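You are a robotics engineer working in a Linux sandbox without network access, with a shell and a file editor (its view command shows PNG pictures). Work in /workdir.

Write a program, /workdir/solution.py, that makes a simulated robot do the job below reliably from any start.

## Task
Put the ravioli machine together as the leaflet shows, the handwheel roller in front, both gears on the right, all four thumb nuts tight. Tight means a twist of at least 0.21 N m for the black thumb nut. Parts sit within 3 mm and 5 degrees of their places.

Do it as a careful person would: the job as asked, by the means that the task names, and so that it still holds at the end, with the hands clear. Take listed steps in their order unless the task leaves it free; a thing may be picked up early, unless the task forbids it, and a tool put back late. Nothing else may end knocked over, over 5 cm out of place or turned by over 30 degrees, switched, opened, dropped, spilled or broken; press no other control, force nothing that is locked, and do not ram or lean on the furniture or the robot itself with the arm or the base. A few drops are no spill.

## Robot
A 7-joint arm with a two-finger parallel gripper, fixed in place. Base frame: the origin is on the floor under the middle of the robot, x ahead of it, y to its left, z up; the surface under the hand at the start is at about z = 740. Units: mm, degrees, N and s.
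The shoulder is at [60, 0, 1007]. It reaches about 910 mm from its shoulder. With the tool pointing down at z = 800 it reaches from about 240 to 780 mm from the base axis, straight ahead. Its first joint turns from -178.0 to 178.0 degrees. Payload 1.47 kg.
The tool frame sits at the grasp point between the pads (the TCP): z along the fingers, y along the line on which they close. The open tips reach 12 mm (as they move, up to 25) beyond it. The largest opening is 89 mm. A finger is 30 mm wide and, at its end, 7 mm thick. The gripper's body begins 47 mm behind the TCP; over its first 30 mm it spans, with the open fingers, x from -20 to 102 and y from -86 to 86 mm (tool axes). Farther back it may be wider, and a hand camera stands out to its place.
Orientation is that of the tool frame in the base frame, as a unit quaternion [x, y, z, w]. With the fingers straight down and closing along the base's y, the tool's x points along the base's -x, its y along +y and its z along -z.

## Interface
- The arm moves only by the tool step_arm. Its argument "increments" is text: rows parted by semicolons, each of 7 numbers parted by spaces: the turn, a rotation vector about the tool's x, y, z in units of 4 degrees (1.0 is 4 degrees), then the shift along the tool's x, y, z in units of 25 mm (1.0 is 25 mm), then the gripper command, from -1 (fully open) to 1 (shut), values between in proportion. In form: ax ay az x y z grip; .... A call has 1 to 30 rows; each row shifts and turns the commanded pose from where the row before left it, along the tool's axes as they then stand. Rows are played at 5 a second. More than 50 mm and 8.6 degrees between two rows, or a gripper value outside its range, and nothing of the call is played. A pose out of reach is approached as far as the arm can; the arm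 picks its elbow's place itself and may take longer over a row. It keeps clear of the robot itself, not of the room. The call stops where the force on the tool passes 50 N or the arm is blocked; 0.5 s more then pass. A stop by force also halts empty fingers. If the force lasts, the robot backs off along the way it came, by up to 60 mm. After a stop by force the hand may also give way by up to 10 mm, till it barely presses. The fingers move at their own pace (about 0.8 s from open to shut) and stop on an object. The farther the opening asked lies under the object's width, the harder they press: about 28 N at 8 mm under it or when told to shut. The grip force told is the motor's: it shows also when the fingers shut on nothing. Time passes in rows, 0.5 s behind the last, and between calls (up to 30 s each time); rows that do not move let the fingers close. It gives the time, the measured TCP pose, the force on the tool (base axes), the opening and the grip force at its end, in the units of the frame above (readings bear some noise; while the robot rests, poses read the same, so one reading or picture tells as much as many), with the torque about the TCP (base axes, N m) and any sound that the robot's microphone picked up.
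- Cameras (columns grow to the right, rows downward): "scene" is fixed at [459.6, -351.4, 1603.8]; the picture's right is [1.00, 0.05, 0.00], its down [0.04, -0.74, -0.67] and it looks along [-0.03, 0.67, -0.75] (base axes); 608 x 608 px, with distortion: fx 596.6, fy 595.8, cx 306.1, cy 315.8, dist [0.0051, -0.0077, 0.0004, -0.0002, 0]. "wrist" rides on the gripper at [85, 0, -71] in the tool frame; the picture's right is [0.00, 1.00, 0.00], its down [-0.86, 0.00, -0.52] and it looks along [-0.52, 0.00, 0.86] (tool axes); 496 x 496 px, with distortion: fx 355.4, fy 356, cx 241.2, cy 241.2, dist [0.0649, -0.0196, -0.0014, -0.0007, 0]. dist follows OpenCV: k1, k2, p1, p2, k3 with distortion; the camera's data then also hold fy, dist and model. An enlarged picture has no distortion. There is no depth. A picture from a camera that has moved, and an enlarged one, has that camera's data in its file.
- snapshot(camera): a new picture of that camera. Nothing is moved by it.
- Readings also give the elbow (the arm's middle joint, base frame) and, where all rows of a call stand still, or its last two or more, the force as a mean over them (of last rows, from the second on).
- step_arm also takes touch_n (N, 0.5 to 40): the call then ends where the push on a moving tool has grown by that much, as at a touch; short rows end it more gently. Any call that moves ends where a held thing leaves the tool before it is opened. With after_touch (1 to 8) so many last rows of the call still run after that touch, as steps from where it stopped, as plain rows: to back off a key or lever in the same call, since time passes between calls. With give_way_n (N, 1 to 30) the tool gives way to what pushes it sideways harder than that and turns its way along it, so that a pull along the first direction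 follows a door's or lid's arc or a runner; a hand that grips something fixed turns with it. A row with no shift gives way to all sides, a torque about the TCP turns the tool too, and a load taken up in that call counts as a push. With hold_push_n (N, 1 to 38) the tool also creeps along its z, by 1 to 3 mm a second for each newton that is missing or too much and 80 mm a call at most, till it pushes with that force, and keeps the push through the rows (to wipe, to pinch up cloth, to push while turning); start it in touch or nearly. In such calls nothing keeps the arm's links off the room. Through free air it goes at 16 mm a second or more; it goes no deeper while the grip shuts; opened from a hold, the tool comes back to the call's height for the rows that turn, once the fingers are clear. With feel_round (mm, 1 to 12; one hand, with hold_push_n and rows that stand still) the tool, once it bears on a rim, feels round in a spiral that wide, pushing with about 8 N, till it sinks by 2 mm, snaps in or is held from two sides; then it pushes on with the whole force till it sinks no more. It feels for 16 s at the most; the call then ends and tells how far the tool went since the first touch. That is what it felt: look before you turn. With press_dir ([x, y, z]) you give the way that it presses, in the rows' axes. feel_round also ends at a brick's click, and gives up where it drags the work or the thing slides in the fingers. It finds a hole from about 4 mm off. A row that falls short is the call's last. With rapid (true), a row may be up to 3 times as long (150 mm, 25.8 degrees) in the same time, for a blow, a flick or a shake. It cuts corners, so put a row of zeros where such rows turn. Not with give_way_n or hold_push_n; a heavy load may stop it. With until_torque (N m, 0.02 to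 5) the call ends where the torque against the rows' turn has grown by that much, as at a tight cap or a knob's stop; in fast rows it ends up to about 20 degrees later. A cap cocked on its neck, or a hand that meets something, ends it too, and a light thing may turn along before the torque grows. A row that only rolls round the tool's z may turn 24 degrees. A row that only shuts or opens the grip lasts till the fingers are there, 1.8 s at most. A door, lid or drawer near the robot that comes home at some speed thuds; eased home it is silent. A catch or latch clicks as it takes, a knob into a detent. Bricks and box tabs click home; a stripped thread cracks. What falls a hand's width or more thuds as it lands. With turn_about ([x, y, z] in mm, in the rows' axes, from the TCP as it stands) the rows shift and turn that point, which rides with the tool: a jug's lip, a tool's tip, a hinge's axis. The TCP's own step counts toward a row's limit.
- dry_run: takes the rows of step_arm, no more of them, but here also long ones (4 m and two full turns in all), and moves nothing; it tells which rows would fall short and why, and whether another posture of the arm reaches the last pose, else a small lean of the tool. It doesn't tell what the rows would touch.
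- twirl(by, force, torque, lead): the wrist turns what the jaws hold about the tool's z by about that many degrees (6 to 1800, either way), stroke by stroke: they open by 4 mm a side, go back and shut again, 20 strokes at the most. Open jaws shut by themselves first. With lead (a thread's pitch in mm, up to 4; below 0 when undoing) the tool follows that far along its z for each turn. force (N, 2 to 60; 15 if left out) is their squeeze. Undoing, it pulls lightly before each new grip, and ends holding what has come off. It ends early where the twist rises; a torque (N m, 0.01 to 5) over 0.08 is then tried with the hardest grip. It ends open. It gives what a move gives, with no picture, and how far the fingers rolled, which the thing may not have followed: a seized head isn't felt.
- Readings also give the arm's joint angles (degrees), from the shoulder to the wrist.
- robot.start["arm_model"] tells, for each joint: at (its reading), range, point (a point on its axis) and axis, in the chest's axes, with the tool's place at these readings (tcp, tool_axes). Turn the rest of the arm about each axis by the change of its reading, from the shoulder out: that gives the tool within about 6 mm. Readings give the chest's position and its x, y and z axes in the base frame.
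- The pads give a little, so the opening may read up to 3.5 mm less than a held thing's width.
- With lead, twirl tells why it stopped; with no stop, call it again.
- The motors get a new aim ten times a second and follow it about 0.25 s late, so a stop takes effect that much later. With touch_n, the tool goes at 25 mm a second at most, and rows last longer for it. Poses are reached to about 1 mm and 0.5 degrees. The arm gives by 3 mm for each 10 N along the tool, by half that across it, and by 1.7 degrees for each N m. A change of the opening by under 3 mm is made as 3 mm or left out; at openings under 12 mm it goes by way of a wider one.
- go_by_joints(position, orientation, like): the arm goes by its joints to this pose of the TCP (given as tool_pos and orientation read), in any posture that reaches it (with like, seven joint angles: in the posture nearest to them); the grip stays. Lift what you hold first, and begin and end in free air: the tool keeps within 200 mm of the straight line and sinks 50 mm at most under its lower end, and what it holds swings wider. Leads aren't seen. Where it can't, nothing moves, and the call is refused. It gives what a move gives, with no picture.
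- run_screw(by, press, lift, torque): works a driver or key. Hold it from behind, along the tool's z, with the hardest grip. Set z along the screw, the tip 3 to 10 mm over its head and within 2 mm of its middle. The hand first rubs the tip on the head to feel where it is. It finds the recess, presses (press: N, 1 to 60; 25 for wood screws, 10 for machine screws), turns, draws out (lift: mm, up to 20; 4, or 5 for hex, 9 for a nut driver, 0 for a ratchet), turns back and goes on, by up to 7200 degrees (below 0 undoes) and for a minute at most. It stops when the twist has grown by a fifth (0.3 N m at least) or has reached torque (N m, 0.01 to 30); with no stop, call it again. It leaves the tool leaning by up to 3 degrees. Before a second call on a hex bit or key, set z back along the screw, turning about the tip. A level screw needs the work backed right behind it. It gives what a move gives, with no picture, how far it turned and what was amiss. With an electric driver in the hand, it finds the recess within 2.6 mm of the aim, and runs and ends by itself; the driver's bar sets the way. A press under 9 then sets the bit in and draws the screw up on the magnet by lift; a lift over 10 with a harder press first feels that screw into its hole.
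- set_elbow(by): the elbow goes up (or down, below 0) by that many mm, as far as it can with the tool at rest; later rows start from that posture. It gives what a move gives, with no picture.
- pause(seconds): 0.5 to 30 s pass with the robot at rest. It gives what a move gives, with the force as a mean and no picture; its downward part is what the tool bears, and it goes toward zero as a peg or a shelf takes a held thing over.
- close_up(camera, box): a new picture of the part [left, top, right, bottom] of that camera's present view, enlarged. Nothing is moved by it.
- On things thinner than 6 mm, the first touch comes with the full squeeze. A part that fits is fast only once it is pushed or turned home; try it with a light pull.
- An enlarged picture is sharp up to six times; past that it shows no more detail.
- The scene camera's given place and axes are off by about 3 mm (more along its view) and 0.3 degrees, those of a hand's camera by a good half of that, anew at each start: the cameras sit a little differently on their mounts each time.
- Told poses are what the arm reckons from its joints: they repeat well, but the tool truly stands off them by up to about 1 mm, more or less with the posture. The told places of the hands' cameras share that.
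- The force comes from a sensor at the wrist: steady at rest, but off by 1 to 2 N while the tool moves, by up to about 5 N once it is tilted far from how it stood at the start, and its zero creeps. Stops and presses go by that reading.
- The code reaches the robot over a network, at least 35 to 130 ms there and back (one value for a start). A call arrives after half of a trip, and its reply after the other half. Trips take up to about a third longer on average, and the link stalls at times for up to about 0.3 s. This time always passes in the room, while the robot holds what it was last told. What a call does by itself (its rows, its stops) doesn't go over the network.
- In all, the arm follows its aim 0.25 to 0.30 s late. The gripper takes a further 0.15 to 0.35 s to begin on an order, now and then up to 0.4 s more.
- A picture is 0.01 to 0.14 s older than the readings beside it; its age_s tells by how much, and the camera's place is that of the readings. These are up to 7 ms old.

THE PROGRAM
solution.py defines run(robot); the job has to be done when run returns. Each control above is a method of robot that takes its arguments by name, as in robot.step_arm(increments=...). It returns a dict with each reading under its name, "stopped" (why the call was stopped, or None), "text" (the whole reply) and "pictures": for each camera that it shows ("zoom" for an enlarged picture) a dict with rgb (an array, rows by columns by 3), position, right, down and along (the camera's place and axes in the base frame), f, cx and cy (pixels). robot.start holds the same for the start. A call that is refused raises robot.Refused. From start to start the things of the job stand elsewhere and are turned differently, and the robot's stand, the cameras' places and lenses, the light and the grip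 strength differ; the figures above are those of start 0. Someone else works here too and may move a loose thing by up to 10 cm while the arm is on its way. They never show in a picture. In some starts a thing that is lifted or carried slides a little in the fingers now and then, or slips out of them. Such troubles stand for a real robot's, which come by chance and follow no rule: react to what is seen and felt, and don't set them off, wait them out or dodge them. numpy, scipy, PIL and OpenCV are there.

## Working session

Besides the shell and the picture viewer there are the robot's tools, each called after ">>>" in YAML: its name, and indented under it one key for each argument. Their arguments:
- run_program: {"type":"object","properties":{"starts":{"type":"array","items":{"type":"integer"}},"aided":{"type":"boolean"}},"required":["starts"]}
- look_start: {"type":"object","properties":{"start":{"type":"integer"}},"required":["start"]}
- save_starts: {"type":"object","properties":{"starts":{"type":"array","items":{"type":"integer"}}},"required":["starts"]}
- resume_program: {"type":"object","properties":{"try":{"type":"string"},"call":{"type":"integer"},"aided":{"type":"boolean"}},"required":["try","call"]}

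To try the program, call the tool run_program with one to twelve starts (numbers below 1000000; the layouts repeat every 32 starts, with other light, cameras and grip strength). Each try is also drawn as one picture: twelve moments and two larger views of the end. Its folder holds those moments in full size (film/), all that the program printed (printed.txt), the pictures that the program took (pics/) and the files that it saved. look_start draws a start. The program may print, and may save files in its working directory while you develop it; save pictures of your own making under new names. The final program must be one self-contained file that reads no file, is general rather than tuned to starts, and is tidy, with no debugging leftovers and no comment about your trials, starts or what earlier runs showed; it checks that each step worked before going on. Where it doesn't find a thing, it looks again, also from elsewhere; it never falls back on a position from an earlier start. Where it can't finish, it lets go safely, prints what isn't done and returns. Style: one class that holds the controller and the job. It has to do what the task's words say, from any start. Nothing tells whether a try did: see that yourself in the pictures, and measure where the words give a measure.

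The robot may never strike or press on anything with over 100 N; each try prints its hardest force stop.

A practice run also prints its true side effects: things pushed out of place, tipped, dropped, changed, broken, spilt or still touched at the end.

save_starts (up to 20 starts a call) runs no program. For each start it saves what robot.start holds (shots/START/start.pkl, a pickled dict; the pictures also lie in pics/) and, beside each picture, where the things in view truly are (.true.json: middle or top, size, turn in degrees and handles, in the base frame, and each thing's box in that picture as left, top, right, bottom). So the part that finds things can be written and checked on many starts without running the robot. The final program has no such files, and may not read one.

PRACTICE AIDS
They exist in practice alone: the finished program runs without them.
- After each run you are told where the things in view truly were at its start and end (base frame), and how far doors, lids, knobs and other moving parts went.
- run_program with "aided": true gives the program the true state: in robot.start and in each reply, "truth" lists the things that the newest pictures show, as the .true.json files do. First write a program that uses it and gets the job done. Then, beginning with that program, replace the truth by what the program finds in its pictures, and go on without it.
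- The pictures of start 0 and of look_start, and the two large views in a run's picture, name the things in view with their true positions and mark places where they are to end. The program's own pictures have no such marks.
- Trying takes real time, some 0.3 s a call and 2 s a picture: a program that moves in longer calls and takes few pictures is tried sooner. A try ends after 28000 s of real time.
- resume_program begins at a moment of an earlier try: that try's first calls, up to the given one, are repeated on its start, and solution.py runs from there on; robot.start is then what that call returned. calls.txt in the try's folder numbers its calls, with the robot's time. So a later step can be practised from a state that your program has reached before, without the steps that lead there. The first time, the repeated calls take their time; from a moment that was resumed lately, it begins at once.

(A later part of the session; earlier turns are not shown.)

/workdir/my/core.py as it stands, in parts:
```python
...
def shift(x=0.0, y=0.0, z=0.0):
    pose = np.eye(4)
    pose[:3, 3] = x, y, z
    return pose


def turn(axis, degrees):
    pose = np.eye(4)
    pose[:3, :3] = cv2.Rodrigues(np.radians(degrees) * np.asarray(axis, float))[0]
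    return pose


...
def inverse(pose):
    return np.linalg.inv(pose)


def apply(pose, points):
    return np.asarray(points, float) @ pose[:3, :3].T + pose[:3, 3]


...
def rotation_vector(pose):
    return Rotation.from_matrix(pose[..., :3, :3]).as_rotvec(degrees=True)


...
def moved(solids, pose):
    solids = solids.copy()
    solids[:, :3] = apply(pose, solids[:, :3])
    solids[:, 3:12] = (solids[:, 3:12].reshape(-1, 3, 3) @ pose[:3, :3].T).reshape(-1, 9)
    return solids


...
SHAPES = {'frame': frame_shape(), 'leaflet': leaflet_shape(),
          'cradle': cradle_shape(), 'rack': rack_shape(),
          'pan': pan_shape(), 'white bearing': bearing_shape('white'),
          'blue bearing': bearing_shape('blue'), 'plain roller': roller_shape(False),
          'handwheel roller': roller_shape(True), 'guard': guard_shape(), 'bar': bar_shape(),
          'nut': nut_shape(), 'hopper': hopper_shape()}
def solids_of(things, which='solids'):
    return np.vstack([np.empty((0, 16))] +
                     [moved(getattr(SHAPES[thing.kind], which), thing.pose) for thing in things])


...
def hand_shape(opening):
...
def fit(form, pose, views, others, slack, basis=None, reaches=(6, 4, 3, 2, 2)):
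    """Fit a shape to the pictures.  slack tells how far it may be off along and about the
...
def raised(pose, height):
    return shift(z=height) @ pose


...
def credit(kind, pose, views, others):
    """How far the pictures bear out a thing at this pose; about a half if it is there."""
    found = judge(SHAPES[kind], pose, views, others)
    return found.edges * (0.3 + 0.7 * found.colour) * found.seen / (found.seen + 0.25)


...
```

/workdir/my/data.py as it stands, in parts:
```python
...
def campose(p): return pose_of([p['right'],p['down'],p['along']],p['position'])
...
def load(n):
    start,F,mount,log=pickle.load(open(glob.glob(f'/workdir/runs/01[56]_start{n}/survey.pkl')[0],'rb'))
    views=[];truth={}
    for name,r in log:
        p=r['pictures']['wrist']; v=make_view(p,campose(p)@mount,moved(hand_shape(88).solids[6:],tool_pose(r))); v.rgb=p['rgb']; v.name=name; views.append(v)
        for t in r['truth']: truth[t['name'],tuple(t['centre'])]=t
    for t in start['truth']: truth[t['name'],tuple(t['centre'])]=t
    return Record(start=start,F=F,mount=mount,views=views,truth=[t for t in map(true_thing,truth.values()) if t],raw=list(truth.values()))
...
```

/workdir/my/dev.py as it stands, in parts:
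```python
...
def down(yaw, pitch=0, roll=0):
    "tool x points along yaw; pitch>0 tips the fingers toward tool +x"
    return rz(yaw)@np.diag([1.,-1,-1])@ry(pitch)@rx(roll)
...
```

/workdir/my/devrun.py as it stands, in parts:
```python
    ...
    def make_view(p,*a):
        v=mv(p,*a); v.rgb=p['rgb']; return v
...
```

```bash
cd /workdir; n=$(grep -n "== guard" runs/017_start1/log.txt | sed -n 2p | cut -d: -f1); sed -n "$n,+44p" runs/017_start1/log.txt | grep -v "^frame err" | cut -c1-130; echo; n=$(grep -n "fingers missed" runs/017_start6/log.txt | head -1 | cut -d: -f1); sed -n "$((n-10)),+22p" runs/017_start6/log.txt | cut -c1-150
```

```text
== guard -> [  0.0 -60.0  68.0]  from [230.9  40.3   6.0] w4 c0.5 tilt0 | seat drop 12.0 tilt0 (2s cpu)
   #334 634s step_ [ -0.4  59.3 234.8] F[ 0.1 -0.3 -0.3] w20.0 
   #335 638s go_by [231.2  40.9 161.4] F[0.0 0.0 0.3] w20.0 
line_up moved [-0.4  0.3  0.0] [-0.0 -0.0  0.4] credit 0.50 TRUE-ours [16.4  1.3  0.0] tilt 0
   #337 640s step_ [230.5  40.0 161.5] F[ 0.3 -0.1 -0.1] w20.0 
   #338 644s step_t [230.4  41.1  71.2] F[0.2 0.1 0.3] w20.0 
   #339 646s step_ [230.4  41.0  71.2] F[0.3 0.2 0.3] w4.0 
   #340 648s step_t [230.3  40.5 116.6] F[ 0.2  0.4 -0.4] w4.0 
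   #341 650s step_ [229.9  41.5 211.5] F[ 0.5  0.7 -0.6] w4.0 
   #342 654s go_by [  0.0 -60.0 250.7] F[ 0.0  0.1 -0.3] w4.0 
   #343 656s step_t [  0.0 -59.8 225.1] F[-0.2  0.4 -0.2] w4.0 
in hand moved [0.0 0.2 2.8] [-0.3  0.2 -0.6] credit 0.33 TRUE-ours [-17.2  -0.2   3.9] tilt 0
   #345 657s step_ [  0.3 -59.7 227.8] F[ 0.2  0.1 -0.2] w4.0 
   #346 659s step_t [  0.4 -59.9 211.7] F[0.3 0.2 1.2] w4.0 TOUCH 
   #347 660s step_ [  0.3 -60.0 228.1] F[ 0.4 -0.1 -0.5] w4.0 
in hand moved [ 0.0  0.3 -0.1] [-0.1 -0.1 -0.1] credit 0.34 TRUE-ours [-16.8  -0.8   2.8] tilt 1
   #349 662s step_ [ -0.1 -61.1 227.7] F[ 0.0  0.0 -0.2] w4.0 
   #350 664s step_t [ -0.2 -59.7 211.5] F[0.1 0.6 0.5] w4.0 TOUCH 
   #351 665s step_ [ -0.1 -60.3 227.6] F[ 0.4  0.3 -0.5] w4.0 
in hand moved [0.0 0.0 2.7] [-0.2  0.8  0.0] credit 0.34 TRUE-ours [-16.8  -0.5   6.0] tilt 1
   #353 666s step_ [ -0.2 -58.2 230.8] F[ 0.2  0.3 -0.3] w4.0 
   #354 669s step_t [  0.5 -58.5 212.3] F[-0.3  0.5  0.2] w4.0 TOUCH 
   #355 670s step_ [  0.5 -59.0 230.5] F[ 0.1  0.3 -0.4] w4.0 
in hand moved [-0.0  0.0 -0.2] [0.1 0.5 0.1] credit 0.34 TRUE-ours [-16.7  -0.7   5.9] tilt 1
   #357 671s step_ [ -0.6 -61.6 229.9] F[ 0.1  0.3 -0.4] w4.0 
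   #358 674s step_t [ -0.5 -61.0 212.5] F[ 0.1 -0.3  0.0] w4.0 TOUCH 
   #359 675s step_ [ -1.0 -62.2 229.8] F[ 0.3  0.1 -0.2] w4.0 
in hand moved [0.3 0.0 6.7] [-0.1  1.0 -0.0] credit 0.35 TRUE-ours [-16.5  -0.8  12.3] tilt 1
   #361 676s step_ [  1.1 -59.9 237.1] F[ 0.3  0.1 -0.7] w4.0 
   #362 679s step_t [  1.1 -59.9 213.0] F[0.4 0.6 0.2] w4.0 TOUCH 
   #363 680s step_ [  1.3 -60.4 237.0] F[ 0.3 -0.2 -0.2] w4.0 
in hand moved [-0.0 -0.2 -0.4] [-0.1  1.3 -0.1] credit 0.36 TRUE-ours [-15.3  -0.3  12.7] tilt 1
   #365 682s step_ [ -3.0 -58.9 236.7] F[0.2 0.0 0.0] w4.0 
   #366 684s step_t [ -2.2 -59.1 215.5] F[0.4 0.3 0.0] w4.0 TOUCH 
   #367 686s step_ [ -2.5 -60.3 235.9] F[ 0.3  0.0 -0.3] w4.0 
Setback: the guard does not go in.
   #368 687s step_ [ -2.9 -60.1 261.1] F[ 0.2  0.3 -0.3] w4.0 
   #369 689s go_by [228.6  40.9 245.4] F[ 0.2  0.1 -0.5] w4.0 
   #370 697s step_t [233.1  40.7  96.3] F[ 0.1  0.1 -0.1] w4.0 

SEEN white bearing off [0.3 0.3 1.5] [-0.2 -0.0 -0.1] credit 0.52 TRUE-ours [-0.5 -0.5  0.0] tilt 0
== white bearing -> [85.0 26.5 76.0]  from [-323.9 -187.1    0.0] w25 c0.0 tilt0 | seat drop 0.0 tilt0 (1s cpu)
   #137 250s step_ [-85.0 -26.9 198.4] F[ 0.1  0.1 -0.2] w34.3 
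   #138 252s go_by [-324.5 -187.3  122.8] F[1.5 0.5 0.0] w34.3 
line_up moved [0.9 0.3 0.0] [-0.0  0.0 -0.1] credit 0.47 TRUE-ours [-0.0 -0.7  0.0] tilt 0
   #140 254s step_ [-324.2 -185.9  123.4] F[ 0.3 -0.1 -0.1] w34.3 
   #141 258s step_t [-324.0 -186.3   33.2] F[ 0.0  0.0 -0.4] w34.3 
   #142 260s step_ [-324.0 -186.3   33.2] F[ 0.1  0.1 -0.5] w0.0 
   #143 261s step_ [-324.0 -186.3   33.2] F[ 0.0 -0.1 -0.4] w34.8 
   #144 263s step_ [-324.8 -185.7  123.7] F[0.3 0.3 0.1] w34.8 
Setback: the fingers missed the white bearing.
   #145 265s step_ [-324.8 -185.7  123.4] F[0.2 0.0 0.1] w88.0 
   #146 266s go_by [-321.7 -162.2  236.7] F[ 0.0  0.4 -0.8] w88.0 
   #148 268s go_by [-306.9 -201.4  237.4] F[ 0.1  0.3 -0.5] w88.0 
gather 2 views 3s: whi[-407 -185    0] lacking []
== white bearing -> [85.0 26.5 76.0]  from [-407.0 -185.3    0.0] w25 c0.0 tilt0 | seat drop 0.0 tilt0 (1s cpu)
   #150 274s step_ [-306.9 -201.7  237.2] F[ 0.3  0.3 -0.3] w34.8 
   #151 276s go_by [-407.0 -185.1  122.5] F[ 0.2  0.0 -0.2] w34.8 
line_up moved [ 0.2 -0.1  0.0] [-0.0  0.0 -0.1] credit 0.45 TRUE-ours [-0.6 -1.0 -0.0] tilt 0
   #153 278s step_ [-406.7 -185.4  123.9] F[ 0.5  0.1 -0.2] w34.8 
   #154 282s step_t [-406.4 -185.0   32.9] F[ 0.2  0.1 -0.2] w34.8 
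   #155 284s step_ [-406.3 -185.0   32.9] F[ 0.2 -0.1  0.0] w24.9 
   #156 286s step_t [-406.6 -184.7   77.9] F[ 0.1 -0.5 -0.6] w24.9 
```

```bash
cd /workdir; ls runs/017_start1 | grep guard; python3 -c "
import cv2,numpy as np
a=[cv2.resize(cv2.imread('runs/017_start1/%s.jpg'%n),None,fx=.75,fy=.75,interpolation=cv2.INTER_AREA) for n in ('n336_line_guard','n344_held_guard')]
cv2.imwrite('my/a.png',np.hstack(a))"; grep -n "^gather" runs/017_start1/log.txt | head -3 | cut -c1-700
```

```text
n320_line_guard.jpg
n328_held_guard.jpg
n333_seen_guard.jpg
n336_line_guard.jpg
n344_held_guard.jpg
n348_held_guard.jpg
n352_held_guard.jpg
n356_held_guard.jpg
n360_held_guard.jpg
n364_held_guard.jpg
n371_held_guard.jpg
n383_line_guard.jpg
n391_held_guard.jpg
n396_seen_guard.jpg
13:gather 5 views 33s: lea[-46 225   0] han[-300    5   36] pla[-300   86   36] cra[-299   46    0] gua[231  40   6] gua[248   3   6] rac[248  21   0] pan[ 421 -116    0] hop[313 193   0] bar[ 262 -138    0] bar[ 169 -108    0] blu[-419 -174    0] blu[-206  185    0] blu[-335  -94    0] blu[-98 136   0] whi[-427  -64    0] whi[-247 -178    0] whi[-328 -166    0] whi[-150  -17    0] nut[-175  -87    0] nut[ -34 -206    0] nut[-103 -186    0] nut[  85 -168    0] lacking []
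97:gather 2 views 0s:  lacking []
203:gather 2 views 0s:  lacking []
```

View /workdir/my/a.png

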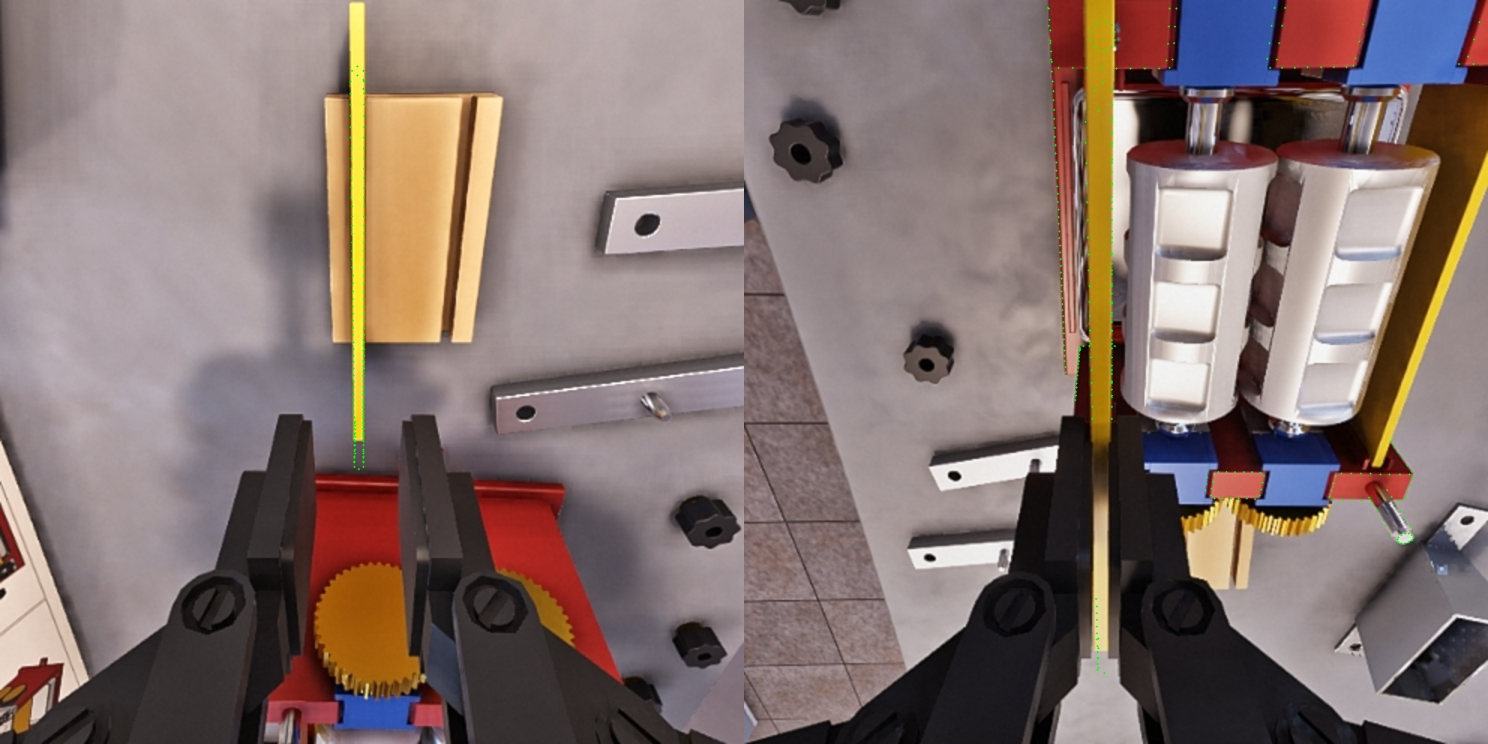

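```bash
cd /workdir; cat > my/t12.py <<'E'
from data import *
def view(s):
    p=s['picture']; v=make_view(p,campose(p)@s['mount'],moved(hand_shape(max(round(s['opening']),0)).solids[6:],s['tool'])); v.rgb=p['rgb']; return v
def six(P): return np.r_[P[:3,3],rotation_vector(P)]
if __name__=='__main__':
  res={}
  for st in (0,1,6,10):
    S=pickle.load(open(f'/workdir/runs/017_start{st}/shots.pkl','rb')); prev=False
    for s in S:
        held=[t for t in s['things'] if t[3]]
        first=held and not prev; prev=bool(held)
        if not first: continue
        kind,pose=held[0][:2]; v=view(s)
        others=solids_of([Record(kind=t[0],pose=t[1]) for t in s['things'] if not t[3]],'walls')
        T=s['tool']; down=-T[2,:3]; pads=T@shift(z=18)@turn(Y,np.degrees(np.arctan2(down[0],down[2])))
        size=np.linalg.norm(apply(inverse(pads)@pose,SHAPES[kind].points)[:,[0,2]],axis=1).max()
        out=[]
        for slack in ([0.1,0.1,1,0.1,20/size,0.1],):
            ps=[fit(SHAPES[kind],raised(pose,-sag),[v],others,np.array(slack),pads) for sag in (0,4,8)]
            cs=[credit(kind,p,[v],others) for p in ps]
            d=six(inverse(pads)@ps[0]@inverse(pose)@pads)
            out.append('%s c0 %.2f | %s z %s'%(d,credit(kind,pose,[v],others),np.round(cs,2).tolist(),np.array([six(inverse(pads)@p@inverse(pose)@pads)[2] for p in ps])))
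        res.setdefault(kind,[]).append('%d/%d %s'%(st,s['n'],' '.join(out)))
  for k,l in res.items():
    print(k); print('\n'.join(l[:9]))
E
cd my; python3 t12.py
```

```text
pan
0/31 [-0.   0.  -0.4  0.   0.1  0. ] c0 0.29 | [0.31, 0.42, 0.45] z [-0.4  6.1  7.1]
1/33 [ 0.  -0.   0.1 -0.  -0.2 -0.1] c0 0.40 | [0.41, 0.48, 0.38] z [0.1 3.4 7.9]
6/32 [-0.  -0.   0.4  0.   0.1 -0. ] c0 0.40 | [0.39, 0.44, 0.38] z [0.4 2.8 8.3]
10/31 [-0.  -0.   0.9  0.   0.3 -0. ] c0 0.36 | [0.4, 0.38, 0.33] z [0.9 2.6 8.6]
white bearing
1/58 [-0.   0.  -0.3  0.  -0.7 -0. ] c0 0.36 | [0.39, 0.25, 0.23] z [-0.3  2.2  8.1]
1/106 [-0.   0.  -0.2  0.   0.4  0. ] c0 0.36 | [0.37, 0.22, 0.19] z [-0.2  2.5  8.6]
1/122 [-0.  -0.   0.3  0.   0.5 -0. ] c0 0.36 | [0.36, 0.26, 0.2] z [0.3 2.4 7.3]
1/150 [-0.  -0.   0.1  0.   0.3 -0. ] c0 0.34 | [0.34, 0.23, 0.21] z [0.1 2.4 7.5]
1/196 [-0.  -0.  -0.2  0.   0.1 -0. ] c0 0.32 | [0.34, 0.22, 0.21] z [-0.2  2.3  7.3]
1/213 [-0.   0.1 -0.6 -0.  -0.   0. ] c0 0.37 | [0.43, 0.29, 0.23] z [-0.6  3.6  7. ]
6/56 [-0.   0.   0.3  0.  -0.1  0. ] c0 0.38 | [0.39, 0.18, 0.15] z [0.3 3.7 8.2]
6/102 [-0.   0.  -0.1 -0.  -0.2  0. ] c0 0.38 | [0.39, 0.19, 0.17] z [-0.1  2.9  9.3]
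6/131 [ 0.   0.  -0.   0.   0.2 -0. ] c0 0.33 | [0.33, 0.19, 0.14] z [-0.   3.   7.8]
plain roller
1/231 [-0. -0. -0. -0.  0.  0.] c0 0.39 | [0.4, 0.08, 0.05] z [-0.   2.9  7.8]
6/197 [-0.   0.  -0.9  0.   0.  -0. ] c0 0.15 | [0.58, 0.08, 0.05] z [-0.9  3.   6.5]
handwheel roller
1/248 [-0.   0.1 -0.1 -0.  -0.1  0. ] c0 0.38 | [0.38, 0.09, 0.05] z [-0.1  3.7  5.7]
6/214 [ 0.   0.1  0.4 -0.  -0.   0. ] c0 0.24 | [0.3, 0.12, 0.05] z [0.4 3.3 6.8]
blue bearing
1/264 [-0.  -0.  -0.2  0.   0.5 -0. ] c0 0.52 | [0.53, 0.28, 0.27] z [-0.2  5.   7.3]
1/279 [-0.  -0.   0.1  0.   0.5 -0. ] c0 0.59 | [0.59, 0.31, 0.3] z [0.1 4.  7.2]
1/297 [-0.  -0.   0.4  0.   0.3 -0. ] c0 0.56 | [0.56, 0.32, 0.27] z [0.4 4.  7.1]
1/312 [-0.  -0.  -0.1  0.   0.3 -0. ] c0 0.48 | [0.49, 0.27, 0.2] z [-0.1  3.3  7.7]
6/230 [-0.   0.  -0.1 -0.   0.2  0. ] c0 0.57 | [0.6, 0.29, 0.3] z [-0.1  3.9  7.8]
6/257 [-0.   0.  -0.4  0.   0.   0. ] c0 0.48 | [0.53, 0.3, 0.24] z [-0.4  4.2  8.5]
6/274 [ 0.   0.   0.1 -0.   0.   0. ] c0 0.56 | [0.57, 0.28, 0.24] z [0.1 5.  8.5]
6/289 [ 0.  -0.   1.   0.   0.2 -0. ] c0 0.42 | [0.46, 0.46, 0.22] z [1.  2.  8.3]
guard
1/328 [ 0.  -0.   0.1  0.   0.  -0. ] c0 0.41 | [0.41, 0.39, 0.36] z [0.1 3.9 7.8]
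1/344 [-0.  -0.1 -0.1  0.   0.  -0.1] c0 0.25 | [0.26, 0.27, 0.26] z [-0.1  3.9  8. ]
1/391 [ 0. -0.  0. -0.  0. -0.] c0 0.35 | [0.36, 0.34, 0.31] z [0.  3.8 7.9]
6/317 [-0.  -0.  -0.4  0.  -0.  -0. ] c0 0.31 | [0.32, 0.25, 0.25] z [-0.4  3.9  7.9]
6/332 [ 0.  -0.1  0.1 -0.   0.  -0.1] c0 0.26 | [0.28, 0.24, 0.24] z [0.1 4.  8. ]
bar
1/408 [ 0.   0.1 -0.   0.  -0.   0. ] c0 0.58 | [0.61, 0.45, 0.36] z [-0.   3.   6.3]
1/424 [ 0.   0.1  0.  -0.  -0.2 -0. ] c0 0.58 | [0.6, 0.49, 0.15] z [0.  1.6 7.5]
6/349 [-0.   0.1 -0.3 -0.  -0.   0. ] c0 0.62 | [0.63, 0.52, 0.28] z [-0.3  1.2  7.3]
6/364 [-0.   0.1  0.2 -0.  -0.  -0. ] c0 0.55 | [0.56, 0.31, 0.18] z [0.2 3.5 7.6]
nut
1/441 [-0.  -0.  -0.1  0.   0.9 -0. ] c0 0.59 | [0.6, 0.09, 0.1] z [-0.1  3.7  7.5]
1/458 [-0.   0.  -0.5  0.   0.6  0. ] c0 0.53 | [0.58, 0.07, 0.07] z [-0.5  4.   7.9]
1/486 [-0.   0.  -0.  -0.   0.5  0. ] c0 0.60 | [0.6, 0.1, 0.13] z [-0.   4.   7.7]
1/533 [-0.  -0.   0.5  0.   0.9 -0. ] c0 0.54 | [0.58, 0.13, 0.1] z [0.5 3.9 8.3]
1/580 [-0.  -0.   0.1 -0.   0.3 -0. ] c0 0.60 | [0.6, 0.12, 0.12] z [0.1 3.8 7.8]
1/627 [-0.  -0.  -0.6 -0.   0.5  0. ] c0 0.44 | [0.55, 0.1, 0.1] z [-0.6  4.   7.6]
1/674 [-0.  -0.   0.1 -0.   0.2 -0. ] c0 0.59 | [0.59, 0.09, 0.15] z [0.1 4.4 7.6]
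1/721 [-0.  -0.  -0.4 -0.   0.3 -0. ] c0 0.57 | [0.6, 0.09, 0.11] z [-0.4  3.5  7.8]
1/768 [-0.  -0.  -0.3 -0.   0.2 -0. ] c0 0.57 | [0.6, 0.1, 0.11] z [-0.3  3.9  7.7]
```

```bash
cd /workdir; cat > my/t13.py <<'E'
from t12 import *
for st,ns in ((1,(320,336,383)),(6,(303,310,325))):
    S=pickle.load(open(f'/workdir/runs/017_start{st}/shots.pkl','rb'))
    for s in S:
        if not os.path.exists(f'/workdir/runs/017_start{st}/n%03d_line_guard.jpg'%s['n']): continue
        v=view(s); G=[t for t in s['things'] if t[0]=='guard' and not t[2]]
        g=min(G,key=lambda t:np.linalg.norm(t[1][:3,3]-s['tool'][:3,3]))
        others=solids_of([Record(kind=t[0],pose=t[1]) for t in s['things'] if t is not g],'walls')
        t=time.time(); out=[]
        for d in range(-30,31,6):
            p=fit(SHAPES['guard'],g[1]@shift(d),[v],others,FLAT); out.append('%.0f:%.2f'%((inverse(g[1])@p)[0,3],credit('guard',p,[v],others)))
        print(st,s['n'],*out,'%.1fs'%(time.time()-t))
# survey
D=load(1)
E
sed -i '1a import os' my/t13.py; cd my; python3 t13.py
```

```text
1 320 -24:0.45 -24:0.46 -16:0.49 -11:0.53 -0:0.47 -0:0.37 8:0.33 14:0.32 19:0.30 25:0.30 30:0.29 0.1s
1 336 -30:0.28 -24:0.31 -15:0.38 -10:0.42 -7:0.43 -0:0.50 8:0.57 15:0.67 16:0.68 27:0.65 33:0.63 0.1s
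1 383 -30:0.39 -24:0.43 -18:0.49 -11:0.56 -7:0.62 0:0.67 6:0.59 14:0.56 21:0.55 27:0.54 33:0.52 0.1s
6 297 -33:0.51 -27:0.51 -21:0.53 -15:0.53 -9:0.56 -1:0.65 4:0.60 17:0.53 17:0.53 26:0.48 26:0.48 0.1s
6 309 -33:0.50 -27:0.51 -21:0.52 -14:0.53 -8:0.56 -0:0.65 0:0.65 12:0.57 19:0.53 26:0.47 26:0.47 0.1s
6 325 -33:0.53 -27:0.54 -21:0.54 -15:0.54 -9:0.57 -0:0.67 2:0.62 10:0.54 17:0.49 23:0.43 30:0.39 0.1s
```

```bash
cd /workdir; grep -l "left the tool" runs/*/printed.txt runs/*/log.txt runs/*/calls.txt 2>/dev/null; grep -h -B2 -A3 "left the tool" runs/00*/printed.txt runs/01[0-6]*/printed.txt 2>/dev/null | cut -c1-200 | head -50; my/lg 017 1 319 322
```

```text
runs/008_start6/printed.txt
runs/011_start6/printed.txt
runs/017_start0/log.txt
runs/017_start6/log.txt
  67.6 shut F [0.3, 0.5, 0.6] Tq [-0.05, 0.01, -0.01] w 24.9 gf 27.9  |   ['mean force: [0.14, 0.17, 0.35]', "joints allow a turn about the tool's z of: [160.0, -180.0]"]
  69.0 to F [0.0, 0.2, -0.1] Tq [-0.03, 0.0, -0.01] w 24.9 gf 27.7 err [ 0.5  -0.4  -0.06] [-0.05  0.34 -0.05] |   ['mean force: [-0.03, -0.05, 0.08]', "joints allow a turn about the tool's z of: [160
STOP stopped in row 5: the held thing left the tool; the commanded pose is now the measured one
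  70.5 to F [-0.3, -0.4, 0.1] Tq [0.04, -0.02, -0.01] w 0.0 gf 22.9 err [ -0.8    0.2  -22.86] [ 0.26 -0.19  0.06] |  stopped in row 5: the held thing left the tool; the commanded pose is now the meas
  72.8 go [ -4.   9.   0. 104.   0.  67.  -4.] F [0.1, 0.0, -0.2] Tq [0.0, 0.02, -0.01] w 0.0 gf 22.6 err [-0.8   1.    0.34] [-0.11 -0.23 -0.11] |   []
  75.0 to F [-0.1, -0.1, 0.0] Tq [0.02, -0.01, -0.01] w 0.0 gf 22.5 err [ 0.4  -1.1  -0.46] [ 0.    0.11 -0.11] |   ['mean force: [0.08, 0.02, -0.18]', "joints allow a turn about the tool's z of: [180
STOP stopped in row 1: the force on the tool changed by as much as was asked; the commanded pose now lies on the row's line, as far along as the tool got
--
 195.7 down F [0.3, 0.5, 2.9] Tq [0.11, -0.01, -0.04] w 34.3 gf 0.1 err [0.   0.5  7.92] [ 0.19 -0.17  0.2 ] ['mean force: [0.5, 0.16, 1.64]']
 196.9 shut F [-0.8, 0.7, 2.4] Tq [-0.04, 0.0, -0.02] w 0.0 gf 22.1  ['mean force: [-0.35, 0.63, 3.22]']
STOP stopped in row 3: the held thing left the tool; the commanded pose is now the measured one
 198.7 to F [-0.2, -0.1, 0.0] Tq [0.01, -0.04, -0.02] w 0.0 gf 22.6 err [ 0.   -0.3  -0.48] [-0.27  0.32  0.06] ['mean force: [-0.13, -0.07, -0.06]']
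 200.4 to F [-0.3, -0.1, -0.6] Tq [0.01, -0.04, -0.02] w 0.0 gf 23.2 err [-0.9   0.6  -0.68] [-0.19  0.17 -0.05] []
 202.7 go [ 15.   6.   0. 101.   0.  73.  15.] F [0.0, -0.1, 0.0] Tq [0.01, 0.01, -0.01] w 0.0 gf 22.6 err [ 0.   -1.   -0.38] [ 0.11  0.11 -0.11] []
   #319 601s go_by [247.8   3.4 160.6] F[ 0.1  0.2 -0.3] w20.0 
line_up moved [-0.4 -1.5 -0.0] [ 0.0  0.0 -1.9] credit 0.65 TRUE-ours [1.5 0.4 0.0] tilt 0
   #321 603s step_ [247.1   0.9 162.1] F[-0.2  0.1  0.3] w20.0 
   #322 607s step_t [247.4   1.0  71.2] F[0.0 0.6 0.4] w20.0 
```

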